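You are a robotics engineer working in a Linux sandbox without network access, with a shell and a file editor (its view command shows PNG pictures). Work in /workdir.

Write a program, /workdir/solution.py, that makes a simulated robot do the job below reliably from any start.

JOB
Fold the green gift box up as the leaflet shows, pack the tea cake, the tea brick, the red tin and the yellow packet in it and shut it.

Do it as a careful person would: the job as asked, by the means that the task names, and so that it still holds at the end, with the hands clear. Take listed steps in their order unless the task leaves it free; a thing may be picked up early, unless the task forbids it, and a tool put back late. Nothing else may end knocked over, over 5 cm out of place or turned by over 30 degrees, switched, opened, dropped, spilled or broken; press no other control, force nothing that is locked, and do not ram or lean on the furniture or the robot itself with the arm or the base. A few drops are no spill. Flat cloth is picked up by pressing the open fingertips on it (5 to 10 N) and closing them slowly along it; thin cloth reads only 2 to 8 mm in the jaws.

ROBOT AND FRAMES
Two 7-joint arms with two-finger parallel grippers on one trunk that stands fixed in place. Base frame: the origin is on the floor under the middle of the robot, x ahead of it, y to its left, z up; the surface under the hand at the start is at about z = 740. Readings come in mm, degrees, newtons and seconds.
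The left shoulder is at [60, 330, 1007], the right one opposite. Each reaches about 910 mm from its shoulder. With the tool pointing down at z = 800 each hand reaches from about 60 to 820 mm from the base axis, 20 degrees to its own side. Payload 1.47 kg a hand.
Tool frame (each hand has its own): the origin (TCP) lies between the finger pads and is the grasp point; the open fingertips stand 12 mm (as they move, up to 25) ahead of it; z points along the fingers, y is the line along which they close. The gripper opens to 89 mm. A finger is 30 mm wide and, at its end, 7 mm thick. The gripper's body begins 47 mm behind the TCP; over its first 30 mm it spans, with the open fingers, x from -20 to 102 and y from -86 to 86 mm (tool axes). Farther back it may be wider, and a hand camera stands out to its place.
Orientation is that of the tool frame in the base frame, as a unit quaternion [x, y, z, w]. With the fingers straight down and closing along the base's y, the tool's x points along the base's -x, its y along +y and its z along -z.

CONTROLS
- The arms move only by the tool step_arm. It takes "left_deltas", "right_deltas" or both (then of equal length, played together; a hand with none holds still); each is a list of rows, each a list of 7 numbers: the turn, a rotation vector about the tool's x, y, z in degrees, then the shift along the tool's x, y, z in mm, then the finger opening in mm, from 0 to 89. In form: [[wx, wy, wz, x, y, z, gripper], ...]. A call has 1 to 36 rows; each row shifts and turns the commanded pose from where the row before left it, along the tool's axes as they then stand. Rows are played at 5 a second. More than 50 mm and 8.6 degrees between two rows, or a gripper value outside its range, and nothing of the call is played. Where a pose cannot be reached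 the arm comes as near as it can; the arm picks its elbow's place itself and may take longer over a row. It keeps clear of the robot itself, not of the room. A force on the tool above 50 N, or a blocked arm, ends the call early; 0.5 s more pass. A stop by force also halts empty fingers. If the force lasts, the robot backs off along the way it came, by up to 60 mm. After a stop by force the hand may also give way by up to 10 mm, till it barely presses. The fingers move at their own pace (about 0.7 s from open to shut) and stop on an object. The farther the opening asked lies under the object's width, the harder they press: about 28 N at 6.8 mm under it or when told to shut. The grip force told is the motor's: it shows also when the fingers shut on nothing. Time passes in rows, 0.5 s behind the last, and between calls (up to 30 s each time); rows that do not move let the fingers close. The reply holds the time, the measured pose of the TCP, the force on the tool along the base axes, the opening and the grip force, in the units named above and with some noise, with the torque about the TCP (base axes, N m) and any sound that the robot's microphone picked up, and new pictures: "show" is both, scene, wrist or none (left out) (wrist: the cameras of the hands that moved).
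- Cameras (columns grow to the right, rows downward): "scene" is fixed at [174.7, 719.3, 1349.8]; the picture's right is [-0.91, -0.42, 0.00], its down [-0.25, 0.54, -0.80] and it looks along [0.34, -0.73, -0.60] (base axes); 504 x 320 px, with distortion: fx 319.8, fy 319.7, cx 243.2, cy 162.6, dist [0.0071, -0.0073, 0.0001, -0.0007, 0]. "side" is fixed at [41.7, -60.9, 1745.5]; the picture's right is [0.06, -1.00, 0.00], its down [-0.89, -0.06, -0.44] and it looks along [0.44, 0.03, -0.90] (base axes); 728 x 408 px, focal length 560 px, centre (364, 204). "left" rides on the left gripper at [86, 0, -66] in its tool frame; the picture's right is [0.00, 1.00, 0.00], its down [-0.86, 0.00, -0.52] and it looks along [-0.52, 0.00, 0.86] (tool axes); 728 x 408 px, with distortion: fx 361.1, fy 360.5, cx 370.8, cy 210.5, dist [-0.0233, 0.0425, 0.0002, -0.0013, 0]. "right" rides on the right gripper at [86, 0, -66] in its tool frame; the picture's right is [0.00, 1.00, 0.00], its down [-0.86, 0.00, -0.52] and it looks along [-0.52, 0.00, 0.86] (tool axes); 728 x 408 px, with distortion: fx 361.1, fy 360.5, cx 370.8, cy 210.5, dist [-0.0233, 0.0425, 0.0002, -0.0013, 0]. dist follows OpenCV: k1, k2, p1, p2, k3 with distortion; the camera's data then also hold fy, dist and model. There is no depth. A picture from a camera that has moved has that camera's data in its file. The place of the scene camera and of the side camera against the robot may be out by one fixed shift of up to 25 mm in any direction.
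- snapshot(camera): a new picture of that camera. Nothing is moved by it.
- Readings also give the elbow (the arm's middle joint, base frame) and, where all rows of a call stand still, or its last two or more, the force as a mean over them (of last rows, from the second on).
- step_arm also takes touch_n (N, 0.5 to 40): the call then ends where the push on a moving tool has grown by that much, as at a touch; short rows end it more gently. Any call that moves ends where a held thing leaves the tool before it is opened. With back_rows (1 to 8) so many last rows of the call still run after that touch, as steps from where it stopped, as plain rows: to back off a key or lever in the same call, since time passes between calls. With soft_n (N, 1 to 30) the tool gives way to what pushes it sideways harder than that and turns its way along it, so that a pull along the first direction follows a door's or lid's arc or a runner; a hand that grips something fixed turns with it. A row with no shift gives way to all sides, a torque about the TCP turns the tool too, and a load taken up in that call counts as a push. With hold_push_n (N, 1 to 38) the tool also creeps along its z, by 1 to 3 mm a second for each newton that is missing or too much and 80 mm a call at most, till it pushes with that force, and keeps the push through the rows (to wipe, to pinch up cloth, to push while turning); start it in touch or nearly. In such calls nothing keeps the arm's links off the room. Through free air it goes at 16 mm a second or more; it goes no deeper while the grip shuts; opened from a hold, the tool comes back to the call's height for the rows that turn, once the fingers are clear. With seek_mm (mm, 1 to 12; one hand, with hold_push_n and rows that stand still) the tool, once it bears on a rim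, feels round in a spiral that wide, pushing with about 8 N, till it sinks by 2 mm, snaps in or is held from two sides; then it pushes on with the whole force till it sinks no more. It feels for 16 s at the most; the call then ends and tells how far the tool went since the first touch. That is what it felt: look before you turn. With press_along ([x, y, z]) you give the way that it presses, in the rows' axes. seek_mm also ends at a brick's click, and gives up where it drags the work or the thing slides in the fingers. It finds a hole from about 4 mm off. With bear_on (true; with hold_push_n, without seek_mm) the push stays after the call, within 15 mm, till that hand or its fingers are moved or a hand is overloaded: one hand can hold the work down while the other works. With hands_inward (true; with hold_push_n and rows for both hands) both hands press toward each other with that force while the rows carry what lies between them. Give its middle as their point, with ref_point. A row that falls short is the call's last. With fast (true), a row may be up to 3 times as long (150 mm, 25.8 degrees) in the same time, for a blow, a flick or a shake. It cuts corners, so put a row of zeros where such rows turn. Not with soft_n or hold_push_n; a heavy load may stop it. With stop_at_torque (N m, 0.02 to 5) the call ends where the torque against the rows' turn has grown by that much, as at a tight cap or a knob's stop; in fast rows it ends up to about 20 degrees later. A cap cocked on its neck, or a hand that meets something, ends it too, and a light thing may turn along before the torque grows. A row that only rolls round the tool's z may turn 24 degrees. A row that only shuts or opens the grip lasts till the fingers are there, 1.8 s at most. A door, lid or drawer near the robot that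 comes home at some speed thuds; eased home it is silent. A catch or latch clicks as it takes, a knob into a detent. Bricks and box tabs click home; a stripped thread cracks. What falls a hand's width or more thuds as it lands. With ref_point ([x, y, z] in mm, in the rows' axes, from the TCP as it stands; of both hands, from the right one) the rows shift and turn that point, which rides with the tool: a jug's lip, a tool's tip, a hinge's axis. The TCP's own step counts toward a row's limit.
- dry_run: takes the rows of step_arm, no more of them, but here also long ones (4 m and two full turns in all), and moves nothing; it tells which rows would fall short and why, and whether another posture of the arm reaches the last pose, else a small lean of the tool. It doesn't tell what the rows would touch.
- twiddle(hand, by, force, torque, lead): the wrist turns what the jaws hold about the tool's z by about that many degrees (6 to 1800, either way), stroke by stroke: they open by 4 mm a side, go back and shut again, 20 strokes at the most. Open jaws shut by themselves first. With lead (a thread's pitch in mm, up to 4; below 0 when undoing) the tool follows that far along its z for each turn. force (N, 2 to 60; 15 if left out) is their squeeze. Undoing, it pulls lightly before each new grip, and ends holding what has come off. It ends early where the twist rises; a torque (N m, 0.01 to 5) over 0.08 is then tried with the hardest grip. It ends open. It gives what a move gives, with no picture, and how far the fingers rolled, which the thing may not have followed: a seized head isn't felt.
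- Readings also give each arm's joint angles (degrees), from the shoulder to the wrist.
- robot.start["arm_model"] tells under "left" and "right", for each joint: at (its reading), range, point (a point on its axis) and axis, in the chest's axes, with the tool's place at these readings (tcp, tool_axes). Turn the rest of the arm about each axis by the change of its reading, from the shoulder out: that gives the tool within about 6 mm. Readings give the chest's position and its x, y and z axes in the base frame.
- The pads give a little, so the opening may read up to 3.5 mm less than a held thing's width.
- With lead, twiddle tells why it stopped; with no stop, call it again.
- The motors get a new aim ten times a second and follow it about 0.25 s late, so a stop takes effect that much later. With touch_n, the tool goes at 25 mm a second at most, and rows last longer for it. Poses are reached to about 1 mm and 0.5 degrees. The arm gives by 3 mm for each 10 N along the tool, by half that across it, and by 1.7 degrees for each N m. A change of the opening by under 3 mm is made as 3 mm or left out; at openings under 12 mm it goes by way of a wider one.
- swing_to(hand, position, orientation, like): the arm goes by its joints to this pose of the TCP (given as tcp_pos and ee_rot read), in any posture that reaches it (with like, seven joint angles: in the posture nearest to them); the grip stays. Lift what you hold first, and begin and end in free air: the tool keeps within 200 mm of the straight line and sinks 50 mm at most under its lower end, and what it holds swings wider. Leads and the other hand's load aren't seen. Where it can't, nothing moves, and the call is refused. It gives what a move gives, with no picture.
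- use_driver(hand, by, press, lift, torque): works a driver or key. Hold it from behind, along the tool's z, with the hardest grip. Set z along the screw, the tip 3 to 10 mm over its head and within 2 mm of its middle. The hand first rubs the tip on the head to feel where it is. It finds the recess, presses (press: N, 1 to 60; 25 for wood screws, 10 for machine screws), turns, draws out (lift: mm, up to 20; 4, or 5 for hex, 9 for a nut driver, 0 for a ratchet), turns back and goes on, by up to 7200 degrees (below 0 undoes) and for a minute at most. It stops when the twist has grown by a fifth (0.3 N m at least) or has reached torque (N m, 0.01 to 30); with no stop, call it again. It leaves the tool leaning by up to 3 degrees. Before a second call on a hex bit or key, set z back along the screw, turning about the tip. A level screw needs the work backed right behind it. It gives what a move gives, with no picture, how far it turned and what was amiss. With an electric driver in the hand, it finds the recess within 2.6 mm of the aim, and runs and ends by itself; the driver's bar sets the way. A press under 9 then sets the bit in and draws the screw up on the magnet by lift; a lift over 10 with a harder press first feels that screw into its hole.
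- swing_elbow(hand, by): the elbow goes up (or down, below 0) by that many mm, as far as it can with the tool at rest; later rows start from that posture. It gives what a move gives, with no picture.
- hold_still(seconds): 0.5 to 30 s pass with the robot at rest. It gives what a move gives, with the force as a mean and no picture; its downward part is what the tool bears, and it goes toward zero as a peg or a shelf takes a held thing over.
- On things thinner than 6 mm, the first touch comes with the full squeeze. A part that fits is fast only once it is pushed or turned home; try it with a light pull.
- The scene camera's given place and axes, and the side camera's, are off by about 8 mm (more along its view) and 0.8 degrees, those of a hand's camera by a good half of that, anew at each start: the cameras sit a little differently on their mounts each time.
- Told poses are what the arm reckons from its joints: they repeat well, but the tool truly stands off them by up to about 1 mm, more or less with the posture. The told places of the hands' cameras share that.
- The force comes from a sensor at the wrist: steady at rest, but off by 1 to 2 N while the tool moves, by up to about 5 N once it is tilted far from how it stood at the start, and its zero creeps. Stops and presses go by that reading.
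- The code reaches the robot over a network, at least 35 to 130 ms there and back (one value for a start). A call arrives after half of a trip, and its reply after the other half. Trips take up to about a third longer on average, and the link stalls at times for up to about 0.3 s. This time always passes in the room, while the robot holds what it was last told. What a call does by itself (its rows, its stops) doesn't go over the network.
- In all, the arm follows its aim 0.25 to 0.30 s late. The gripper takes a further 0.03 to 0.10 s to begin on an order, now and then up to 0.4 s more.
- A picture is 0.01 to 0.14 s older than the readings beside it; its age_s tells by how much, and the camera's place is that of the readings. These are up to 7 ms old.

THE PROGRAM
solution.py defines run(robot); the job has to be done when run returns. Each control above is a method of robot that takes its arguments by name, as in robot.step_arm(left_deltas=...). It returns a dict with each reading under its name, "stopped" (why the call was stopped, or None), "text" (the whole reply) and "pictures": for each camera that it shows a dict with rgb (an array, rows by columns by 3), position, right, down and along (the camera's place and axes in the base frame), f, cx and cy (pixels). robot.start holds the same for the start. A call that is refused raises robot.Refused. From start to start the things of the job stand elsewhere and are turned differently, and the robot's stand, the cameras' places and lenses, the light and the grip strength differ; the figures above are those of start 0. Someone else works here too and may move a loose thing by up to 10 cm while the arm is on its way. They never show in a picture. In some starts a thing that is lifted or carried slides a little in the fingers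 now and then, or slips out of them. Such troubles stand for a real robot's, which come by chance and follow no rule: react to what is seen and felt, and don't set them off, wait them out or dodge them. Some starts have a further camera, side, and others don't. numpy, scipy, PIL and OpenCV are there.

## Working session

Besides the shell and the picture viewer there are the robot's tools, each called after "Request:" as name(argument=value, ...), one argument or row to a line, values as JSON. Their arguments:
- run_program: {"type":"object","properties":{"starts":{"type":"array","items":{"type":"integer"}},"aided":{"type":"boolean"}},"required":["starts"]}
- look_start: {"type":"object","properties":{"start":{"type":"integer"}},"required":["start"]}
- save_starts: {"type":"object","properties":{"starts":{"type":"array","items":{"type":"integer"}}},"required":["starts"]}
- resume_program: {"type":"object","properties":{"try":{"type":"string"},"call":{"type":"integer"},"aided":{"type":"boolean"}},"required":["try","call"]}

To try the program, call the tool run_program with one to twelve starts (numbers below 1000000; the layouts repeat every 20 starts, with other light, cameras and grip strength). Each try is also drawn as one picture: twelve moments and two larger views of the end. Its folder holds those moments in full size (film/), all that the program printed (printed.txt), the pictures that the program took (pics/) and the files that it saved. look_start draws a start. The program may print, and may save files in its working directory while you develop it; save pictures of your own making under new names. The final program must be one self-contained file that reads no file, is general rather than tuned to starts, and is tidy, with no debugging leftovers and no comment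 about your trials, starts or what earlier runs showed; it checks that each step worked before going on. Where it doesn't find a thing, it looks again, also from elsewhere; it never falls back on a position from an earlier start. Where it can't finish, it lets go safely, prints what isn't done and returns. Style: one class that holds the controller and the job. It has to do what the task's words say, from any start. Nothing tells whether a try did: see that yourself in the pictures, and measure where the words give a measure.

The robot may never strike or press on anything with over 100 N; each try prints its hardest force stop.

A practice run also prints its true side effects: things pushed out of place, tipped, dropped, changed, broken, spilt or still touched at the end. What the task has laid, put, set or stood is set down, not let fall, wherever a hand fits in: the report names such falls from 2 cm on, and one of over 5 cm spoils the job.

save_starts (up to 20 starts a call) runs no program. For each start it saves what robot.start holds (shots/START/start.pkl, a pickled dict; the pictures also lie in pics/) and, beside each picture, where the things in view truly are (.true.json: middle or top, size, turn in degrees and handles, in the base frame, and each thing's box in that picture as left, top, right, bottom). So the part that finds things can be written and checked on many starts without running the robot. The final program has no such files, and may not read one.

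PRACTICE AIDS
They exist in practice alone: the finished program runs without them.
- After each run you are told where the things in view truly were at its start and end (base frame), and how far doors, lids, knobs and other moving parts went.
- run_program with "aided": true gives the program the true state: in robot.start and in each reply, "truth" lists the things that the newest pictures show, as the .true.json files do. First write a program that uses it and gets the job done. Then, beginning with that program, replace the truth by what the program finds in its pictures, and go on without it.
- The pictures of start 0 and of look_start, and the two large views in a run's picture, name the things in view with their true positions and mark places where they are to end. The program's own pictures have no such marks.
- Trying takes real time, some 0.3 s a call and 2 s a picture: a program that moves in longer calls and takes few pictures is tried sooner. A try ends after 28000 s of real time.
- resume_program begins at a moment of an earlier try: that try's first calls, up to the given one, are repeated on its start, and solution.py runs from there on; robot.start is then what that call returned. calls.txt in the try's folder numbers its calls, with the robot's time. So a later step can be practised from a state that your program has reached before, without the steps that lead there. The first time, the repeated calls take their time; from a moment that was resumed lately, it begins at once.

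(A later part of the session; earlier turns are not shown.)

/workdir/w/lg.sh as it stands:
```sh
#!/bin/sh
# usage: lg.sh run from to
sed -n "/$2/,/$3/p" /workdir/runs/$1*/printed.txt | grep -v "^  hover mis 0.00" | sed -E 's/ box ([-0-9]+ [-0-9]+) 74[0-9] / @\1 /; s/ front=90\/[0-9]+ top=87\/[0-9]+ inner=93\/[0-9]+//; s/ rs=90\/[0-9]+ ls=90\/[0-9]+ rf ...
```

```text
truly, at the end (base frame, mm): green gift box middle [472.0, 1.0, 741.0], turned 157.0 degrees; tea cake middle [518.0, 15.0, 753.0], turned 47.0 degrees; green gift box inside top [472.0, -1.0, 743.0], turned 157.0 degrees; tea brick middle [449.0, 44.0, 752.0], turned -113.0 degrees; red tin middle [491.0, -47.0, 753.0], turned -102.0 degrees; green gift box right front ear middle [450.0, 96.0, 765.0], turned to 89.6 degrees (shut 90.0, open 0.0); green gift box left back ear middle [498.0, -93.0, 765.0], turned to 92.2 degrees (shut 90.0, open 0.0); green gift box wall top middle [503.0, 74.0, 789.0], turned to 88.2 degrees (shut 90.0, open 0.0); green gift box back wall middle [441.0, -74.0, 765.0], turned to 90.6 degrees (shut 90.0, open 0.0); green gift box front wall middle [504.0, 77.0, 765.0], turned to 89.4 degrees (shut 90.0, open 0.0); green gift box inner wall middle [501.0, 70.0, 766.0], turned to 90.9 degrees (shut 90.0, open 0.0); green gift box lid flap middle [500.0, 67.0, 763.0], turned to 88.4 degrees (shut 90.0, open 0.0); green gift box right back ear middle [387.0, -47.0, 765.0], turned to 92.2 degrees (shut 90.0, open 0.0); green gift box right side middle [392.0, 34.0, 765.0], turned to 89.5 degrees (shut 90.0, open 0.0); green gift box right lid wing middle [395.0, 31.0, 767.0], turned to 87.7 degrees (shut 90.0, open 0.0); green gift box left front ear middle [556.0, 51.0,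 765.0], turned to 89.6 degrees (shut 90.0, open 0.0)
truly, parts that move: green gift box right front ear turns from 90 (shut) to 0 (open) degrees: -0 at the start, -48.9 to 150.5 on the way, 89.6 at the end; green gift box left lid wing turns from 90 (shut) to 0 (open) degrees: 0 at the start, 0 to 143.1 on the way, 87.7 at the end; green gift box right side turns from 90 (shut) to 0 (open) degrees: 0 at the start, 0 to 151.8 on the way, 89.5 at the end; green gift box lid turns from 90 (shut) to 0 (open) degrees: 0 at the start, -1 to 91.9 on the way, 91.9 at the end; green gift box left back ear turns from 90 (shut) to 0 (open) degrees: 0 at the start, -50 to 157.1 on the way, 92.2 at the end; green gift box front wall turns from 90 (shut) to 0 (open) degrees: -0 at the start, -0.1 to 90.5 on the way, 89.4 at the end; green gift box wall top turns from 90 (shut) to 0 (open) degrees: -0 at the start, -0 to 97.7 on the way, 88.2 at the end; green gift box back wall turns from 90 (shut) to 0 (open) degrees: -0 at the start, -0.4 to 90.6 on the way, 90.6 at the end
.7 front=90 top=87 inner=93 tuck=82 rs=90 ls=90 rfe=90 lfe=90 rbe=92 lbe=91 rw=82 lw=86
== pack the red tin t=980 cpu=165
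  grip l [  33.1 -314.5    3.4] F[ 0.  -0.1 -0.1] g51.5
  down l [-35.4  36.8   4.4] F[-0.3 -0.1 -0.4] g51.5
  look mis 0.003 vs truth -0.0 0.1 -0.0 vs last -0.0 0.1 -0.0 front=90 top=87 inner=93 tuck=82 rs=90 ls=90 rfe=90 lfe=90 rbe=91 lbe=92 rw=83 lw=85
== pack the yellow packet t=1017 cpu=171
  grip r [-267.8  175.2    3.4] F[-0.2  0.3  0. ] g49.7
  down r [37.1 39.4  4.7] F[-0.   0.1  0.5] g49.7
  look mis 0.003 vs truth 0.2 -0.2 -0.1 vs last 0.2 -0.2 -0.1 front=90 top=87 inner=93 tuck=82 rs=90 ls=90 rfe=90 lfe=90 rbe=92 lbe=93 rw=82 lw=86
  tea cake 0.79 [518.  17.] 
  tea brick 0.90 [447.5  47. ] 66
== lift the lid t=1060 cpu=177
pair 27 ('left', 22, 22, 106, 0, 0, 1)
  hover mis 0.002 vs truth -0.8 -0.0 -0.0 vs last -0.8 -0.0 -0.0
  press l [  0.8 -82.9  48.3] F[ 2.1 -1.7 17.8] g36.7
  hover mis 0.005 vs truth -1.4 -1.2 -0.2 vs last -1.4 -1.2 -0.2
  pinch r [-82.7 213.4  20.2] F[ 0.9 -0.1 -0.2] g2.9 l [  0.5 -82.5  48.2] F[ 1.8 -1.  17.5] g36.7
  lift r [-83.7 133.9 125.1] F[ 0.4  2.4 -0.9] g3.2 l [  0.1 -82.8  47.8] F[ 1.3 -1.7 17.4] g36.7
  look mis 0.003 vs truth 0.7 -1.6 0.3 vs last 0.7 -1.6 0.3 front=90 top=87 inner=93 back=19 lid=1 tuck=81 rs=90 ls=90 rfe=90 lfe=90 rbe=91 lbe=92 rw=83 lw=85
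== shut the lid t=1110 cpu=184
pair 28 ('left', 23, 24, 62, 0, 0, 0)
  hover mis 0.001 vs truth -1.0 -0.0 -0.1 vs last -1.0 -0.0 -0.1
  press l [  1.7 -82.8  47.6] F[ 2.4 -3.4 17.1] g36.7
  hover mis 0.008 vs truth 1.0 -0.2 -0.3 vs last 1.0 -0.2 -0.3
  spread r [-58.9  35.4  36.3] F[-0.3 -0.  -0.2] g0.0
  look mis 0.003 vs truth 0.8 -1.5 0.3 vs last 0.8 -1.5 0.3 front=90 top=87 inner=93 back=18 lid=2 tuck=81 rs=90 ls=90 rfe=90 lfe=90 rbe=91 lbe=92 rw=82 lw=85
pair 15 ('left', 23, 13, 22, 0, 0, 0)
  hover mis 0.001 vs truth -1.3 -0.1 -0.3 vs last -1.3 -0.1 -0.3
  press l [  2.3 -82.3  48.3] F[ 2.2 -2.3 21.3] g36.7
  hover mis 0.011 vs truth 1.2 1.8 -0.2 vs last 1.2 1.8 -0.2
  push r [-0.4 -8.7 94.1] F[0.5 1.7 1.5] g36.0
  tuck r [ -1.1 -18.4  72.5] F[-0.1  4.5  6.3] g36.4 l [  1.7 -82.4  48.6] F[ 1.6 -4.8 20.6] g37.1
  press r [ -0.8 -21.2  53.3] F[0.7 3.3 9.2] g36.4
  free r [ -1.  -21.1  89.3] F[0.2 0.1 0.4] g36.0
  look mis 0.007 vs truth 0.0 -0.5 -0.2 vs last 0.0 -0.5 -0.2 front=90 top=87 inner=93 back=89 lid=99 tuck=88 rs=90 ls=90 rfe=90 lfe=90 rbe=90 lbe=92 rw=88 lw=88
The box is folded, packed and shut.
end t=1235 cpu=200 18:18:47

start 155: the program ran to its end; ended at 1220 s after 501 calls; force stops 0; side effects: none; picture: runs/079_start155/film.png
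truly, at the start (base frame, mm): green gift box middle [567.0, 26.0, 741.0], turned -174.0 degrees; tea cake middle [688.0, 367.0, 750.0], turned -108.0 degrees; green gift box inside top [568.0, 24.0, 743.0], turned -174.0 degrees; tea brick middle [621.0, -398.0, 749.0], turned -105.0 degrees; red tin middle [474.0, 346.0, 750.0], turned 81.0 degrees; yellow packet middle [835.0, -308.0, 750.0], turned -82.0 degrees; green gift box inner wall middle [550.0, 184.0, 741.0], turned to 0.0 degrees (shut 90.0, open 0.0); green gift box wall top middle [553.0, 157.0, 741.0], turned to -0.0 degrees (shut 90.0, open 0.0); green gift box right front ear middle [446.0, 121.0, 741.0], turned to -0.0 degrees (shut 90.0, open 0.0); green gift box front wall middle [556.0, 131.0, 741.0], turned to -0.0 degrees (shut 90.0, open 0.0); green gift box left front ear middle [665.0, 145.0, 741.0], turned to -0.0 degrees (shut 90.0, open 0.0); green gift box right side middle [458.0, 14.0, 741.0], turned to 0.0 degrees (shut 90.0, open 0.0); green gift box left side middle [677.0, 38.0, 741.0], turned to 0.0 degrees (shut 90.0, open 0.0); green gift box right back ear middle [470.0, -90.0, 741.0], turned to 0.0 degrees (shut 90.0, open 0.0); green gift box back wall middle [579.0, -79.0, 741.0], turned to -0.0 degrees (shut 90.0, open 0.0)
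truly, at the end (base frame, mm): green gift box middle [511.0, 46.0, 741.0], turned -171.0 degrees; tea cake middle [543.0, 82.0, 753.0], turned -100.0 degrees; green gift box inside top [512.0, 44.0, 743.0], turned -171.0 degrees; tea brick middle [470.0, 71.0, 752.0], turned -82.0 degrees; red tin middle [552.0, 15.0, 753.0], turned -136.0 degrees; yellow packet middle [480.0, 1.0, 753.0], turned -171.0 degrees; green gift box wall top middle [499.0, 123.0, 789.0], turned to 87.5 degrees (shut 90.0, open 0.0); green gift box front wall middle [499.0, 126.0, 765.0], turned to 89.4 degrees (shut 90.0, open 0.0); green gift box right front ear middle [443.0, 114.0, 765.0], turned to 89.6 degrees (shut 90.0, open 0.0); green gift box inner wall middle [500.0, 119.0, 766.0], turned to 91.6 degrees (shut 90.0, open 0.0); green gift box lid flap middle [501.0, 116.0, 763.0], turned to 88.3 degrees (shut 90.0, open 0.0); green gift box left front ear middle [556.0, 132.0, 765.0], turned to 89.6 degrees (shut 90.0, open 0.0); green gift box lid middle [512.0, 41.0, 785.0], turned to 92.0 degrees (shut 90.0, open 0.0); green gift box right back ear middle [463.0, -39.0, 765.0], turned to 93.0 degrees (shut 90.0, open 0.0); green gift box right side middle [426.0, 33.0, 765.0], turned to 89.6 degrees (shut 90.0, open 0.0); green gift box right lid wing middle [430.0, 31.0, 767.0], turned to 87.7 degrees (shut 90.0, open 0.0)
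truly, parts that move: green gift box inner wall turns from 90 (shut) to 0 (open) degrees: 0 at the start, 0 to 108.8 on the way, 91.6 at the end; green gift box wall top turns from 90 (shut) to 0 (open) degrees: -0 at the start, -0.1 to 98 on the way, 87.5 at the end; green gift box right front ear turns from 90 (shut) to 0 (open) degrees: -0 at the start, -48.2 to 152.4 on the way, 89.6 at the end; green gift box front wall turns from 90 (shut) to 0 (open) degrees: -0 at the start, -0.3 to 90.6 on the way, 89.4 at the end; green gift box left front ear turns from 90 (shut) to 0 (open) degrees: -0 at the start, -40.1 to 150.6 on the way, 89.6 at the end; green gift box right side turns from 90 (shut) to 0 (open) degrees: 0 at the start, 0 to 151.6 on the way, 89.6 at the end; green gift box left side turns from 90 (shut) to 0 (open) degrees: 0 at the start, 0 to 149.7 on the way, 89.4 at the end; green gift box right back ear turns from 90 (shut) to 0 (open) degrees: 0 at the start, -48.2 to 160.1 on the way, 93 at the end
ok mis 0.003 vs truth 0.1 -0.2 -0.1 vs last 0.1 -0.2 -0.1 front=90 top=87 inner=93 tuck=84 rs=90 ls=90 rfe=90 lfe=90 rbe=94 lbe=90 rw=83 lw=85
== pack the red tin t=945 cpu=157
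  grip l [  -9.3 -298.     2.8] F[-0.4 -0.  -0.1] g51.6
  down l [-35.5  37.5   3.6] F[-0.4  0.1  0.1] g51.6
  look mis 0.003 vs truth -0.1 -0.1 0.1 vs last -0.1 -0.1 0.1 front=90 top=87 inner=93 tuck=84 rs=90 ls=90 rfe=90 lfe=90 rbe=94 lbe=90 rw=83 lw=85
== pack the yellow packet t=983 cpu=162
plan right 14 False 10
  grip r [-269.5  403.7    8.1] F[ 0.3 -0.  -0.3] g49.5
  down r [37.2 39.7 10.1] F[0.1 0.1 0.7] g49.5
  look mis 0.003 vs truth -0.2 -0.0 0.0 vs last -0.2 -0.0 0.0 front=90 top=87 inner=93 tuck=84 rs=90 ls=90 rfe=90 lfe=90 rbe=94 lbe=90 rw=83 lw=86
== lift the lid t=1030 cpu=168
pair 28 ('left', 22, 22, 81, 0, 0, 0)
  hover mis 0.002 vs truth 0.0 0.1 -0.2 vs last 0.0 0.1 -0.2
  press l [  2.1 -83.   47.3] F[ 1.  -2.1 19.5] g37.2
  hover mis 0.005 vs truth -0.9 -1.9 0.0 vs last -0.9 -1.9 0.0
  pinch r [ 82.9 213.1  19.6] F[-0.  -0.9 -0.6] g2.7 l [  2.2 -83.1  47.2] F[ 1.2 -2.1 19.4] g37.2
  lift r [ 82.9 134.6 124.4] F[ 2.2  3.6 -0.8] g2.7 l [  2.3 -82.7  46.9] F[ 0.2 -1.6 17.5] g37.2
  look mis 0.003 vs truth 0.8 -1.3 -0.1 vs last 0.8 -1.3 -0.1 front=90 top=87 inner=93 back=19 lid=3 tuck=83 rs=90 ls=90 rfe=90 lfe=90 rbe=94 lbe=90 rw=84 lw=83
== shut the lid t=1082 cpu=176
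pair 27 ('left', 22, 23, 62, 0, 0, 0)
  hover mis 0.002 vs truth -0.2 0.1 0.2 vs last -0.2 0.1 0.2
  press l [  1.5 -82.9  47.3] F[ 1.4 -3.4 20. ] g37.2
  hover mis 0.006 vs truth -0.9 -0.7 0.5 vs last -0.9 -0.7 0.5
  spread r [-58.1  35.6  35.7] F[ 0.2  0.1 -0.3] g0.0
  look mis 0.003 vs truth 0.5 -1.1 0.2 vs last 0.5 -1.1 0.2 front=90 top=87 inner=93 back=18 lid=3 tuck=83 rs=90 ls=90 rfe=90 lfe=90 rbe=94 lbe=91 rw=84 lw=82
pair 28 ('left', 22, 22, 67, 0, 0, 0)
  hover mis 0.004 vs truth 0.0 0.1 0.0 vs last 0.0 0.1 0.0
  press l [  1.5 -82.7  47.7] F[ 1.2 -4.3 20.1] g37.2
  hover mis 0.017 vs truth -3.1 0.1 0.6 vs last -3.1 0.1 0.6
  push r [ -2.1 -10.   95.3] F[0.3 1.4 1. ] g36.0
  tuck r [ -2.  -19.   72.2] F[0.7 2.1 2.5] g36.0 l [  1.3 -82.2  48.4] F[ 1.3 -5.2 19.9] g37.5
  press r [ -2.3 -21.4  53.2] F[1.8 1.2 5.2] g36.0
  free r [ -1.9 -22.3  90.4] F[ 0.3  0.3 -0.3] g36.0
  look mis 0.007 vs truth 0.1 -1.0 -0.1 vs last 0.1 -1.0 -0.1 front=90 top=87 inner=93 back=90 lid=105 tuck=88 rs=90 ls=90 rfe=90 lfe=90 rbe=94 lbe=93 rw=88 lw=88
The box is folded, packed and shut.
end t=1220 cpu=193 18:17:40

start 156: the program ran to its end; ended at 1230 s after 517 calls; force stops 0; side effects: none; picture: runs/079_start156/film.png
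truly, at the start (base frame, mm): green gift box middle [572.0, 29.0, 741.0], turned -159.0 degrees; tea cake middle [548.0, 357.0, 750.0], turned -162.0 degrees; green gift box inside top [573.0, 27.0, 743.0], turned -159.0 degrees; tea brick middle [498.0, -319.0, 749.0], turned 55.0 degrees; red tin middle [685.0, 464.0, 750.0], turned 6.0 degrees; yellow packet middle [401.0, -286.0, 750.0], turned -41.0 degrees; green gift box inner wall middle [515.0, 177.0, 741.0], turned to 0.0 degrees (shut 90.0, open 0.0); green gift box wall top middle [525.0, 152.0, 741.0], turned to -0.0 degrees (shut 90.0, open 0.0); green gift box front wall middle [534.0, 127.0, 741.0], turned to -0.0 degrees (shut 90.0, open 0.0); green gift box right back ear middle [507.0, -109.0, 741.0], turned to 0.0 degrees (shut 90.0, open 0.0); green gift box right front ear middle [431.0, 89.0, 741.0], turned to -0.0 degrees (shut 90.0, open 0.0); green gift box right lid wing middle [554.0, -202.0, 741.0], turned to 0.0 degrees (shut 90.0, open 0.0); green gift box left front ear middle [636.0, 168.0, 741.0], turned to -0.0 degrees (shut 90.0, open 0.0); green gift box right side middle [469.0, -11.0, 741.0], turned to 0.0 degrees (shut 90.0, open 0.0); green gift box back wall middle [610.0, -70.0, 741.0], turned to -0.0 degrees (shut 90.0, open 0.0); green gift box lid middle [646.0, -163.0, 741.0], turned to 0.0 degrees (shut 90.0, open 0.0)
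truly, at the end (base frame, mm): green gift box middle [506.0, 75.0, 741.0], turned -167.0 degrees; tea cake middle [533.0, 115.0, 753.0], turned -149.0 degrees; green gift box inside top [506.0, 74.0, 743.0], turned -167.0 degrees; tea brick middle [463.0, 96.0, 752.0], turned -77.0 degrees; red tin middle [550.0, 48.0, 753.0], turned -26.0 degrees; yellow packet middle [480.0, 31.0, 753.0], turned -77.0 degrees; green gift box wall top middle [488.0, 152.0, 789.0], turned to 89.2 degrees (shut 90.0, open 0.0); green gift box front wall middle [487.0, 155.0, 765.0], turned to 89.4 degrees (shut 90.0, open 0.0); green gift box inner wall middle [489.0, 148.0, 765.0], turned to 89.9 degrees (shut 90.0, open 0.0); green gift box right front ear middle [432.0, 139.0, 765.0], turned to 89.6 degrees (shut 90.0, open 0.0); green gift box left front ear middle [544.0, 165.0, 765.0], turned to 89.6 degrees (shut 90.0, open 0.0); green gift box lid flap middle [490.0, 145.0, 763.0], turned to 88.3 degrees (shut 90.0, open 0.0); green gift box lid middle [507.0, 71.0, 785.0], turned to 92.0 degrees (shut 90.0, open 0.0); green gift box right lid wing middle [426.0, 54.0, 767.0], turned to 87.7 degrees (shut 90.0, open 0.0); green gift box right side middle [421.0, 56.0, 765.0], turned to 89.5 degrees (shut 90.0, open 0.0); green gift box left lid wing middle [587.0, 92.0, 767.0], turned to 87.7 degrees (shut 90.0, open 0.0)
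truly, parts that move: green gift box inner wall turns from 90 (shut) to 0 (open) degrees: 0 at the start, -0.1 to 108.2 on the way, 89.9 at the end; green gift box wall top turns from 90 (shut) to 0 (open) degrees: -0 at the start, -0.1 to 97.5 on the way, 89.2 at the end; green gift box front wall turns from 90 (shut) to 0 (open) degrees: -0 at the start, -0.1 to 90.6 on the way, 89.4 at the end; green gift box right back ear turns from 90 (shut) to 0 (open) degrees: 0 at the start, -47.7 to 157.4 on the way, 90.5 at the end; green gift box right front ear turns from 90 (shut) to 0 (open) degrees: -0 at the start, -47.8 to 153 on the way, 89.6 at the end; green gift box right lid wing turns from 90 (shut) to 0 (open) degrees: 0 at the start, 0 to 143.4 on the way, 87.7 at the end; green gift box left front ear turns from 90 (shut) to 0 (open) degrees: -0 at the start, -44.4 to 152.5 on the way, 89.6 at the end; green gift box right side turns from 90 (shut) to 0 (open) degrees: 0 at the start, 0 to 151.5 on the way, 89.5 at the end
0.3] g41.9
  look mis 0.003 vs truth -0.1 -0.1 0.0 vs last -0.1 -0.1 0.0 front=90 top=87 inner=93 tuck=85 rs=90 ls=90 rfe=90 lfe=90 rbe=92 lbe=91 rw=84 lw=85
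== pack the red tin t=962 cpu=163
  grip l [-261.5 -337.3    4. ] F[-0.   0.3  0.3] g52.4
  down l [-35.5  38.2   4.9] F[-0.2  0.4  0.4] g52.4
  look mis 0.003 vs truth -0.1 -0.1 -0.0 vs last -0.1 -0.1 -0.0 front=90 top=87 inner=93 tuck=85 rs=90 ls=90 rfe=90 lfe=90 rbe=92 lbe=91 rw=84 lw=85
== pack the yellow packet t=997 cpu=168
  grip r [176.6 333.    3.2] F[-0.1  0.   0.4] g49.6
  down r [35.5 39.3  6.4] F[-0.4 -0.1  0.2] g49.6
  look mis 0.003 vs truth 0.2 0.1 -0.0 vs last 0.2 0.1 -0.0 front=90 top=87 inner=93 tuck=84 rs=90 ls=90 rfe=90 lfe=90 rbe=92 lbe=91 rw=84 lw=85
== lift the lid t=1039 cpu=174
pair 28 ('left', 22, 23, 80, 0, 0, 0)
  hover mis 0.005 vs truth -1.1 -0.9 -0.3 vs last -1.1 -0.9 -0.3
  press l [  1.3 -83.1  48. ] F[-0.  -2.  18.1] g37.2
  hover mis 0.005 vs truth -1.1 -1.5 0.0 vs last -1.1 -1.5 0.0
  pinch r [ 82.8 213.6  19.6] F[-0.3 -0.8  0.2] g2.8 l [  1.9 -83.1  47.9] F[ 0.3 -2.  18.1] g37.2
  lift r [ 82.7 134.8 124.2] F[2.2 5.3 0.3] g2.8 l [  2.  -82.8  47.7] F[ 0.2 -1.4 17.6] g37.2
  look mis 0.003 vs truth 0.7 -1.2 0.3 vs last 0.7 -1.2 0.3 front=90 top=87 inner=93 back=22 lid=-2 tuck=84 rs=90 ls=90 rfe=90 lfe=90 rbe=93 lbe=91 rw=83 lw=85
== shut the lid t=1091 cpu=182
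pair 27 ('left', 22, 23, 62, 0, 0, 0)
  hover mis 0.002 vs truth -0.9 -0.7 -0.3 vs last -0.9 -0.7 -0.3
  press l [  1.8 -83.2  48. ] F[-0.6 -1.4 17.6] g37.2
  hover mis 0.005 vs truth -0.5 0.1 0.6 vs last -0.5 0.1 0.6
  spread r [-58.   34.8  36.4] F[-0.2  0.2  0.1] g0.0
  look mis 0.003 vs truth 1.6 -0.5 0.5 vs last 1.6 -0.5 0.5 front=90 top=87 inner=93 back=22 lid=-2 tuck=84 rs=90 ls=90 rfe=90 lfe=90 rbe=92 lbe=91 rw=83 lw=85
pair 28 ('left', 22, 23, 67, 0, 0, 0)
  hover mis 0.004 vs truth -0.9 -0.4 -0.1 vs last -0.9 -0.4 -0.1
  press l [  1.4 -84.2  47.4] F[ 1.5 -4.  20.5] g37.2
  hover mis 0.007 vs truth -4.6 0.5 0.5 vs last -4.6 0.5 0.5
  push r [-2.5 -9.9 95.7] F[0.  1.3 0.7] g36.0
  tuck r [ -2.1 -19.   72.3] F[-0.7  1.2  2.3] g36.0 l [  1.  -84.1  48.4] F[ 1.4 -5.1 22.4] g37.5
  press r [ -2.5 -21.5  53.4] F[1.  1.2 4.5] g36.0
  free r [ -2.5 -22.2  90.4] F[-0.1 -0.2  0.1] g36.0
  look mis 0.006 vs truth 0.1 -0.6 -0.1 vs last 0.1 -0.6 -0.1 front=90 top=87 inner=93 back=90 lid=94 tuck=88 rs=90 ls=90 rfe=90 lfe=90 rbe=92 lbe=93 rw=88 lw=88
The box is folded, packed and shut.
end t=1230 cpu=198 18:18:18

start 157: the program ran to its end; ended at 1674 s after 709 calls; force stops 0; side effects: none; picture: runs/079_start157/film.png
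truly, at the start (base frame, mm): green gift box middle [442.0, 172.0, 741.0], turned 167.0 degrees; tea cake middle [468.0, 459.0, 750.0], turned 158.0 degrees; green gift box inside top [442.0, 171.0, 743.0], turned 167.0 degrees; tea brick middle [418.0, -205.0, 749.0], turned 11.0 degrees; red tin middle [286.0, 424.0, 750.0], turned -150.0 degrees; yellow packet middle [266.0, -248.0, 750.0], turned 90.0 degrees; green gift box left lid wing middle [492.0, -53.0, 741.0], turned to 0.0 degrees (shut 90.0, open 0.0); green gift box left back ear middle [525.0, 45.0, 741.0], turned to 0.0 degrees (shut 90.0, open 0.0); green gift box lid middle [395.0, -27.0, 741.0], turned to 0.0 degrees (shut 90.0, open 0.0); green gift box lid flap middle [373.0, -120.0, 741.0], turned to 0.0 degrees (shut 90.0, open 0.0); green gift box back wall middle [418.0, 70.0, 741.0], turned to -0.0 degrees (shut 90.0, open 0.0); green gift box inner wall middle [479.0, 327.0, 741.0], turned to 0.0 degrees (shut 90.0, open 0.0); green gift box wall top middle [473.0, 301.0, 741.0], turned to -0.0 degrees (shut 90.0, open 0.0); green gift box right front ear middle [360.0, 302.0, 741.0], turned to -0.0 degrees (shut 90.0, open 0.0); green gift box front wall middle [467.0, 275.0, 741.0], turned to -0.0 degrees (shut 90.0, open 0.0); green gift box left side middle [550.0, 147.0, 741.0], turned to 0.0 degrees (shut 90.0, open 0.0)
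truly, at the end (base frame, mm): green gift box middle [499.0, 168.0, 741.0], turned 179.0 degrees; tea cake middle [537.0, 199.0, 753.0], turned -159.0 degrees; green gift box inside top [499.0, 166.0, 743.0], turned 179.0 degrees; tea brick middle [463.0, 201.0, 752.0], turned 88.0 degrees; red tin middle [536.0, 129.0, 753.0], turned -106.0 degrees; yellow packet middle [463.0, 132.0, 753.0], turned -2.0 degrees; green gift box wall top middle [500.0, 247.0, 789.0], turned to 88.8 degrees (shut 90.0, open 0.0); green gift box right front ear middle [442.0, 248.0, 765.0], turned to 89.6 degrees (shut 90.0, open 0.0); green gift box front wall middle [500.0, 250.0, 765.0], turned to 89.4 degrees (shut 90.0, open 0.0); green gift box inner wall middle [500.0, 243.0, 766.0], turned to 90.3 degrees (shut 90.0, open 0.0); green gift box left front ear middle [558.0, 245.0, 765.0], turned to 89.6 degrees (shut 90.0, open 0.0); green gift box right side middle [412.0, 170.0, 765.0], turned to 89.2 degrees (shut 90.0, open 0.0); green gift box left side middle [585.0, 166.0, 765.0], turned to 89.2 degrees (shut 90.0, open 0.0); green gift box right back ear middle [437.0, 92.0, 765.0], turned to 92.9 degrees (shut 90.0, open 0.0); green gift box right lid wing middle [410.0, 33.0, 852.0], turned to 77.6 degrees (shut 90.0, open 0.0); green gift box lid flap middle [495.0, -3.0, 920.0], turned to 83.4 degrees (shut 90.0, open 0.0)
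truly, parts that move: green gift box left lid wing turns from 90 (shut) to 0 (open) degrees: 0 at the start, 0 to 145.4 on the way, 85.7 at the end; green gift box left back ear turns from 90 (shut) to 0 (open) degrees: 0 at the start, -34 to 148.5 on the way, 87.1 at the end; green gift box lid turns from 90 (shut) to 0 (open) degrees: 0 at the start, -1 to 42 on the way, 19.8 at the end; green gift box lid flap turns from 90 (shut) to 0 (open) degrees: 0 at the start, 0 to 141.4 on the way, 83.4 at the end; green gift box back wall turns from 90 (shut) to 0 (open) degrees: -0 at the start, -0.8 to 90.6 on the way, 42.8 at the end; green gift box inner wall turns from 90 (shut) to 0 (open) degrees: 0 at the start, 0 to 107.1 on the way, 90.3 at the end; green gift box wall top turns from 90 (shut) to 0 (open) degrees: -0 at the start, -0.1 to 98.1 on the way, 88.8 at the end; green gift box right front ear turns from 90 (shut) to 0 (open) degrees: -0 at the start, -57.4 to 151 on the way, 89.6 at the end
last -2.8 0.3 -0.2
  press l [  1.7 -82.4  47.9] F[ 0.9 -2.2 19.2] g37.3
  hover mis 0.032 vs truth -0.6 7.7 -0.6 vs last -0.6 7.7 -0.6
  shift 8.6
  caught r [  0.1  16.1 125.9] F[-0.3  2.   2. ] g36.0
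Trouble while trying to shut the lid: the lid's wings catch on the sides.
  look mis 0.006 vs truth 0.5 1.8 0.1 vs last 0.5 1.8 0.1 front=90 top=87 inner=93 back=38 lid=23 tuck=81 rs=90 ls=90 rfe=90 lfe=90 rbe=93 lbe=87 rw=77 lw=86
== shut the lid t=1460 cpu=246
pair 19 ('left', 14, 16, 62, 0, 0, 0)
  hover mis 0.003 vs truth -3.2 0.0 -0.0 vs last -3.2 0.0 -0.0
  press l [  1.4 -82.8  47.8] F[ 1.2 -1.9 19.5] g36.7
  hover mis 0.016 vs truth -2.0 -0.4 0.1 vs last -2.0 -0.4 0.1
  spread r [-57.5  35.6  35.9] F[-0.1  0.2 -0.2] g0.0
  look mis 0.006 vs truth 1.8 -1.5 1.3 vs last 1.8 -1.5 1.3 front=90 top=87 inner=93 back=38 lid=23 tuck=80 rs=90 ls=90 rfe=90 lfe=90 rbe=94 lbe=87 rw=77 lw=86
pair 19 ('left', 14, 14, 67, 0, 0, 0)
  hover mis 0.003 vs truth -2.4 0.6 -0.0 vs last -2.4 0.6 -0.0
  press l [  1.3 -82.   48.4] F[ 1.  -2.4 19.2] g37.3
  hover mis 0.027 vs truth 0.0 6.5 -0.8 vs last 0.0 6.5 -0.8
  shift 7.6
  caught r [ -1.1  14.9 126.6] F[-0.7  2.5  2. ] g35.6
Trouble while trying to shut the lid: the lid's wings catch on the sides.
  look mis 0.005 vs truth 1.0 2.8 0.1 vs last 1.0 2.8 0.1 front=90 top=87 inner=93 back=38 lid=23 tuck=80 rs=90 ls=90 rfe=90 lfe=90 rbe=94 lbe=86 rw=75 lw=86
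== shut the lid t=1555 cpu=260
pair 19 ('left', 14, 16, 62, 0, 0, 0)
  hover mis 0.003 vs truth -3.6 -0.6 -0.3 vs last -3.6 -0.6 -0.3
  press l [  1.8 -82.1  48. ] F[ 1.5 -2.9 19.1] g37.3
  hover mis 0.017 vs truth -2.1 -0.5 0.1 vs last -2.1 -0.5 0.1
  spread r [-57.7  35.4  34.5] F[-0.5 -0.2 -0.2] g0.0
plan left 18 False 0
  look mis 0.005 vs truth 2.4 -2.0 1.5 vs last 2.4 -2.0 1.5 front=90 top=87 inner=93 back=37 lid=24 tuck=81 rs=90 ls=90 rfe=90 lfe=90 rbe=94 lbe=86 rw=76 lw=86
pair 19 ('left', 14, 14, 67, 0, 0, 0)
  hover mis 0.003 vs truth -3.0 0.0 -0.3 vs last -3.0 0.0 -0.3
  press l [  1.1 -81.8  48.1] F[ 0.1 -2.4 18.9] g36.7
  hover mis 0.032 vs truth 2.0 6.5 -2.0 vs last 2.0 6.5 -2.0
  shift 9.5
  caught r [ -1.8  13.8 127.8] F[0.  2.8 1.5] g35.6
Trouble while trying to shut the lid: the lid's wings catch on the sides.
  look mis 0.005 vs truth 0.8 1.5 -0.0 vs last 0.8 1.5 -0.0 front=90 top=87 inner=93 back=46 lid=16 tuck=84 rs=90 ls=90 rfe=90 lfe=90 rbe=94 lbe=88 rw=76 lw=87
Giving up: could not shut the lid. Not done: shut the lid.
end t=1674 cpu=277 18:31:46

start 158: the program ran to its end; ended at 1229 s after 507 calls; force stops 0; side effects: none; picture: runs/079_start158/film.png
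truly, at the start (base frame, mm): green gift box middle [455.0, 59.0, 741.0], turned -149.0 degrees; tea cake middle [747.0, 229.0, 750.0], turned -170.0 degrees; green gift box inside top [456.0, 58.0, 743.0], turned -149.0 degrees; tea brick middle [559.0, -300.0, 749.0], turned -109.0 degrees; red tin middle [619.0, 279.0, 750.0], turned -66.0 degrees; yellow packet middle [652.0, -260.0, 750.0], turned 59.0 degrees; green gift box right lid wing middle [479.0, -171.0, 741.0], turned to 0.0 degrees (shut 90.0, open 0.0); green gift box right back ear middle [416.0, -88.0, 741.0], turned to 0.0 degrees (shut 90.0, open 0.0); green gift box lid middle [562.0, -116.0, 741.0], turned to 0.0 degrees (shut 90.0, open 0.0); green gift box back wall middle [510.0, -31.0, 741.0], turned to -0.0 degrees (shut 90.0, open 0.0); green gift box inner wall middle [372.0, 194.0, 741.0], turned to 0.0 degrees (shut 90.0, open 0.0); green gift box right side middle [361.0, 2.0, 741.0], turned to 0.0 degrees (shut 90.0, open 0.0); green gift box wall top middle [386.0, 172.0, 741.0], turned to -0.0 degrees (shut 90.0, open 0.0); green gift box front wall middle [400.0, 149.0, 741.0], turned to -0.0 degrees (shut 90.0, open 0.0); green gift box lid flap middle [612.0, -198.0, 741.0], turned to 0.0 degrees (shut 90.0, open 0.0); green gift box left front ear middle [493.0, 208.0, 741.0], turned to -0.0 degrees (shut 90.0, open 0.0)
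truly, at the end (base frame, mm): green gift box middle [476.0, 60.0, 741.0], turned -161.0 degrees; tea cake middle [503.0, 99.0, 753.0], turned -15.0 degrees; green gift box inside top [477.0, 59.0, 743.0], turned -161.0 degrees; tea brick middle [434.0, 76.0, 752.0], turned -71.0 degrees; red tin middle [523.0, 37.0, 753.0], turned -47.0 degrees; yellow packet middle [456.0, 11.0, 753.0], turned 109.0 degrees; green gift box wall top middle [450.0, 135.0, 789.0], turned to 88.2 degrees (shut 90.0, open 0.0); green gift box left front ear middle [504.0, 153.0, 765.0], turned to 89.6 degrees (shut 90.0, open 0.0); green gift box front wall middle [449.0, 138.0, 765.0], turned to 89.4 degrees (shut 90.0, open 0.0); green gift box inner wall middle [451.0, 131.0, 766.0], turned to 90.9 degrees (shut 90.0, open 0.0); green gift box lid flap middle [452.0, 128.0, 763.0], turned to 88.3 degrees (shut 90.0, open 0.0); green gift box right front ear middle [396.0, 115.0, 765.0], turned to 89.6 degrees (shut 90.0, open 0.0); green gift box lid middle [478.0, 56.0, 785.0], turned to 92.0 degrees (shut 90.0, open 0.0); green gift box left side middle [558.0, 89.0, 765.0], turned to 89.4 degrees (shut 90.0, open 0.0); green gift box left lid wing middle [555.0, 86.0, 767.0], turned to 87.7 degrees (shut 90.0, open 0.0); green gift box right back ear middle [445.0, -33.0, 765.0], turned to 90.0 degrees (shut 90.0, open 0.0)
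truly, parts that move: green gift box right lid wing turns from 90 (shut) to 0 (open) degrees: 0 at the start, 0 to 142 on the way, 87.7 at the end; green gift box right back ear turns from 90 (shut) to 0 (open) degrees: 0 at the start, -53.2 to 157.4 on the way, 90 at the end; green gift box lid turns from 90 (shut) to 0 (open) degrees: 0 at the start, -0.9 to 92 on the way, 92 at the end; green gift box back wall turns from 90 (shut) to 0 (open) degrees: -0 at the start, -0.7 to 90.5 on the way, 90.5 at the end; green gift box inner wall turns from 90 (shut) to 0 (open) degrees: 0 at the start, 0 to 108.7 on the way, 90.9 at the end; green gift box right side turns from 90 (shut) to 0 (open) degrees: 0 at the start, 0 to 153 on the way, 89.4 at the end; green gift box wall top turns from 90 (shut) to 0 (open) degrees: -0 at the start, -0.1 to 98 on the way, 88.2 at the end; green gift box front wall turns from 90 (shut) to 0 (open) degrees: -0 at the start, -0.1 to 90.6 on the way, 89.4 at the end
9] F[1.5 0.  3.1] g42.1
  look mis 0.002 vs truth 0.3 0.0 -0.1 vs last 0.3 0.0 -0.1 front=90 top=87 inner=93 tuck=85 rs=90 ls=90 rfe=90 lfe=90 rbe=87 lbe=90 rw=82 lw=85
== pack the red tin t=961 cpu=161
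  grip l [-208.1 -159.3    3.4] F[ 0.1 -0.  -0.2] g52.4
  down l [-35.2  36.6   4.5] F[-0.   0.2 -0.3] g52.4
  look mis 0.002 vs truth -0.1 -0.3 -0.0 vs last -0.1 -0.3 -0.0 front=90 top=87 inner=93 tuck=85 rs=90 ls=90 rfe=90 lfe=90 rbe=88 lbe=91 rw=82 lw=85
== pack the yellow packet t=993 cpu=167
  grip r [-69.6 362.2   3.1] F[-0.1  0.  -0.4] g50.0
  down r [36.7 38.2  3.8] F[0.3 0.3 1.9] g50.0
  look mis 0.002 vs truth 0.1 0.1 0.0 vs last 0.1 0.1 0.0 front=90 top=87 inner=93 tuck=85 rs=90 ls=90 rfe=90 lfe=90 rbe=88 lbe=91 rw=82 lw=85
== lift the lid t=1035 cpu=173
pair 28 ('left', 22, 23, 89, 0, 0, 0)
  hover mis 0.003 vs truth -0.3 -0.7 -0.0 vs last -0.3 -0.7 -0.0
  press l [  2.3 -83.5  48.1] F[-0.3 -2.  17.2] g37.5
  hover mis 0.014 vs truth -0.9 -3.0 0.4 vs last -0.9 -3.0 0.4
  pinch r [ 83.2 213.4  19.9] F[ 0.  -0.6  0.1] g3.2 l [  2.4 -83.5  48. ] F[-0.4 -1.9 16.9] g37.5
  lift r [ 83.9 134.7 124.3] F[ 2.6  2.3 -0.6] g2.7 l [  2.6 -83.4  47.9] F[-0.4 -1.2 16.4] g37.5
  look mis 0.002 vs truth 0.6 -0.9 0.1 vs last 0.6 -0.9 0.1 front=90 top=87 inner=93 back=19 lid=2 tuck=84 rs=90 ls=90 rfe=90 lfe=90 rbe=89 lbe=91 rw=82 lw=84
== shut the lid t=1088 cpu=181
pair 27 ('left', 22, 23, 62, 0, 0, 0)
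  hover mis 0.002 vs truth -0.3 -0.7 0.1 vs last -0.3 -0.7 0.1
  press l [  2.9 -83.4  46.7] F[ 1.8 -2.9 20.3] g39.2
  hover mis 0.003 vs truth 1.3 -0.1 0.1 vs last 1.3 -0.1 0.1
  spread r [-58.6  35.4  36.2] F[0.2 0.2 0. ] g0.0
  look mis 0.002 vs truth 1.9 -0.7 1.0 vs last 1.9 -0.7 1.0 front=90 top=87 inner=93 back=19 lid=2 tuck=84 rs=90 ls=90 rfe=90 lfe=90 rbe=89 lbe=91 rw=82 lw=84
pair 28 ('left', 22, 23, 67, 0, 0, 0)
  hover mis 0.004 vs truth -0.2 -0.4 0.1 vs last -0.2 -0.4 0.1
  press l [  1.8 -83.5  46.8] F[ 1.1 -2.8 18.1] g38.9
  hover mis 0.005 vs truth 1.0 -0.6 -0.7 vs last 1.0 -0.6 -0.7
  push r [-0.7 -9.5 95.5] F[0.1 1.7 0.9] g35.6
  tuck r [ -1.1 -19.3  72.6] F[0.5 2.1 2.4] g35.6 l [  1.8 -83.7  47.3] F[ 1.4 -5.4 20.2] g39.7
  press r [ -1.2 -21.6  53.1] F[1.4 0.9 4.6] g35.6
  free r [ -0.2 -21.4  90.3] F[-0.4  0.8  0.3] g35.1
  look mis 0.006 vs truth 1.8 -1.2 -0.4 vs last 1.8 -1.2 -0.4 front=90 top=87 inner=93 back=90 lid=109 tuck=88 rs=90 ls=90 rfe=90 lfe=90 rbe=90 lbe=91 rw=89 lw=88
The box is folded, packed and shut.
end t=1229 cpu=197 18:18:33
```

```bash
cd /workdir; cp -r src bak/src_079; w/lg.sh 079_start147 "== raise the right side" "== raise the left side t=504" | grep -v hover | sed -E 's/vs truth.*vs last/last/'
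```

```text
== raise the right side t=96 cpu=41
pair 13 ('right', 22, 24, 27, 2, 1, 0)
 press r [-17. 14.6 7.9] F[-1.4 5.5 33.3] g64.5
 shift 4.8
 edge l [104.4 -11.4 3. ] F[3.2 1.2 3.9] g56.7
 edge l [103.1 -11.4 2.5] F[9.9 1. 7. ] g58.4
 preload l [102.9 -11.4 2.4] F[12. 1.5 1.5] g58.8
 preload l [102.7 -11.5 2.2] F[13.8 0.4 2.4] g59.2
 preload l [102.4 -12. 2. ] F[14. 0.9 1.2] g59.2
 first l [ 77.7 -11.6 41.5] F[-0.4 0.1 0.3] g59.6
 laden [-0.2 0.1 0.3] [0.1 0.5 0.1]
 edge l [100.5 -10.7 3.2] F[2.5 0.2 3.9] g56.5
 edge l [100.1 -10.7 3. ] F[6.4 1.1 6.4] g57.5
 preload l [ 99.1 -10.8 2.5] F[10.9 1.4 1.5] g58.4
 preload l [ 98.9 -10.6 2.1] F[14.7 1.5 2.3] g59.2
 preload l [ 98.5 -10.8 1.9] F[15.8 1.9 3. ] g59.6
 first l [ 79.3 -11.5 39.7] F[11. -0.7 5.1] g61.9
 laden [11. -0.6 5. ] [-0.4 0.3 0.3]
 foot 9.1 2.1 l [ 67.4 -10.4 7. ] F[ 9.1 -0.6 -0.2] g26.0
 second l [ 36.7 -10.4 26. ] F[ 8.9 -1.6 12.9] g17.6
 look mis 0.003 last 8.1 -0.3 -0.7 rs=89 rfe=-24 rbe=-24
== raise the left side t=208 cpu=57
pair 16 ('right', 22, 22, 46, 3, 1, 0)
 press r [ 4.2 43.7 7.8] F[ 8.2 -1.7 37.6] g85.7
 edge l [-104.8 -24. 3.1] F[-7. 0.2 2.6] g57.5
 preload l [-103.3 -24.1 2.5] F[-14.3 0.4 4. ] g59.2
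 preload l [-103.3 -24.1 2.6] F[-13.8 0.1 4.3] g59.2
 preload l [-102.9 -24.4 2.4] F[-16.2 -0.2 3.3] g59.6
 first l [-86.8 -25.4 37.6] F[-13.7 -1.3 5.7] g63.2
 laden [-13.6 -1.3 5.6] [-0. 0.1 -0.2]
 foot 7.8 0.6 l [-74.6 -23.8 8.1] F[-7.8 -0.1 -0.2] g25.2
 foot 12.1 0.4 l [-73.9 -24.1 8.2] F[-12.1 -0.4 -0.4] g26.5
 second l [-47.6 -23.2 27.9] F[-7.8 0.7 14.9] g18.1
 look mis 0.003 last -1.2 -0.1 1.1 rs=89 ls=84 rfe=-25 rbe=-24
== raise the left side t=316 cpu=72
pair 14 ('right', 22, 22, 27, 3, 0, 2)
 shift 4.1
 press r [ 4.4 44.1 4.1] F[ 8.2 -0.2 37.6] g85.3
 foot 4.5 0.3 l [-76.4 -24. 5.4] F[-4.5 -0. -1.4] g24.8
 foot 8.6 -0.7 l [-75.1 -24.3 5.8] F[-8.6 -0.2 -1.3] g25.6
 second l [-51.7 -24. 26.7] F[-12.8 0.1 15.5] g18.1
 look mis 0.003 last 0.4 -0.1 0.5 rs=89 ls=85 rfe=-24 lfe=-5 rbe=-24 lbe=-6
== raise the left side t=413 cpu=87
pair 12 ('right', 18, 18, 46, 3, 1, 0)
 press r [ 3.8 43.9 8.2] F[ 6.7 -3.9 35.8] g84.8
 foot 5.9 0.4 l [-76.7 -23.8 6.7] F[-5.9 -0.6 -0.7] g24.8
 foot 8.7 -0.6 l [-75.4 -24.2 6.9] F[-8.7 -0.1 -1.2] g25.6
 second l [-50.1 -23.9 28.2] F[-9.5 0.6 17.8] g17.6
 look mis 0.003 last 0.7 -0.7 0.4 rs=89 ls=85 rfe=-25 lfe=-5 rbe=-24 lbe=-5
== raise the left side t=504 cpu=102
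```

```bash
cd /workdir; w/lg.sh 079_start157 "== raise the right wing" "== raise the tuck" | grep -v hover | sed -E 's/vs truth.*vs last/last/; s/front=90.*lfe=90//'; w/lg.sh 079_start157 "== pack the yellow" "Trouble" | grep -v hover | sed -E 's/vs truth.*vs last/last/; s/front=90.*lfe=90//'; grep -E "^slide|slid|Trouble|CUT" runs/079_start157/printed.txt | cut -c1-150 | head
```

```text
== raise the right wing t=620 cpu=112
pair 26 ('right', 23, 24, 40, 0, 1, 0)
 press r [-30.5 220.2 7.5] F[-4.1 3. 40.6] g64.8
 edge l [ 97.2 218.3 1.9] F[ 6.4 -0.9 4. ] g48.8
 preload l [ 96.6 218.3 1.8] F[12.7 1.9 0.5] g49.7
 preload l [ 96.4 218.3 1.6] F[14.8 2.8 1.6] g50.0
 first l [ 81.9 217.7 33.2] F[13.3 0. 7.1] g53.6
 laden [13.2 0.2 6.9] [-0.3 -0.3 -0.4]
 foot 9.5 2.2 l [ 72. 218.5 6.6] F[ 9.5 -0. -0.2] g25.9
 second l [ 51.4 217.9 22.7] F[ 2.9 -0.6 2.6] g17.3
 look mis 0.003 last 0.7 0.3 -0.1  rbe=93 lbe=87 rw=84
== raise the left wing t=697 cpu=123
pair 27 ('left', 24, 24, 40, 0, 1, 0)
 press l [ 32.7 217.1 7.5] F[ 6.9 -1. 37.1] g65.2
 edge r [-95.3 217.8 2.2] F[-4.4 -0.4 4.9] g48.1
 edge r [-94.5 217.8 2.4] F[-10.5 -3.4 0.2] g49.1
 preload r [-94.2 217.7 1.7] F[-14.8 0.6 3.5] g50.0
 first r [-80.1 217.8 33. ] F[-14.1 0.1 7.7] g53.3
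 laden [-14.1 0.2 7.8] [ 0.2 -0.1 -0.1]
 foot 9.2 1.3 r [-70.1 219.3 6.1] F[-9.2 0.1 -1.2] g25.2
 second r [-48.3 218.1 21.4] F[-2.6 1.5 3.1] g17.6
 look mis 0.003 last -0.0 0.3 0.1  rbe=93 lbe=87 rw=84 lw=86
== raise the tuck t=774 cpu=132
== pack the yellow packet t=966 cpu=166
plan right 1 False 0
 grip r [119.1 458.1 3. ] F[ 0. -0.1 -0.4] g50.0
 down r [36.8 37.8 5.2] F[-0.1 -0. 0.1] g49.7
 look mis 0.003 last -0.4 0.1 0.0  rbe=93 lbe=86 rw=83 lw=87
== lift the lid t=1011 cpu=174
pair 23 ('left', 22, 19, 73, 0, 0, 1)
 press l [ 1.6 -82.3 47.5] F[ 0.8 -2.9 19.4] g37.3
 pinch r [-82.3 213.5 19.9] F[ 1.1 -0.1 -0.1] g3.2 l [ 1.6 -81.7 47.4] F[ 0.4 -2.6 18.9] g37.3
 lift r [-84.5 134.5 125.1] F[ 0. 4.6 -2.8] g3.2 l [ 1.6 -82.7 47.1] F[-0.1 -3.1 18. ] g36.7
 look mis 0.003 last 1.5 -2.0 0.8  rbe=94 lbe=87 rw=83 lw=85
== shut the lid t=1057 cpu=183
pair 28 ('left', 22, 24, 62, 0, 0, 0)
 press l [ 2.6 -82.2 47.7] F[ 0.7 -3.2 18.9] g36.7
 spread r [-59.1 34.6 36.9] F[-0. 0.1 -0.3] g0.0
 look mis 0.003 last 1.7 -1.4 1.2  rbe=94 lbe=87 rw=83 lw=85
pair 28 ('left', 22, 22, 67, 0, 0, 0)
 press l [ 1.2 -82.3 47.4] F[ 1.2 -2.2 19.8] g37.3
 shift 9.9
Trouble while trying to shut the lid: the box seems to have moved.
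slide (30, 0, 0)
  slid l [  -5.2 -107.     2.4] F[ 4.   0.5 10.7] g61.2 r [ -6.5 253.6   2.4] F[ 1.9 -1.1  6. ] g59.9
Trouble while trying to shut the lid: the box seems to have moved.
Trouble while trying to shut the lid: the lid's wings catch on the sides.
Trouble while trying to shut the lid: the lid's wings catch on the sides.
Trouble while trying to shut the lid: the lid's wings catch on the sides.
Trouble while trying to shut the lid: the lid's wings catch on the sides.
Trouble while trying to shut the lid: the lid's wings catch on the sides.
```

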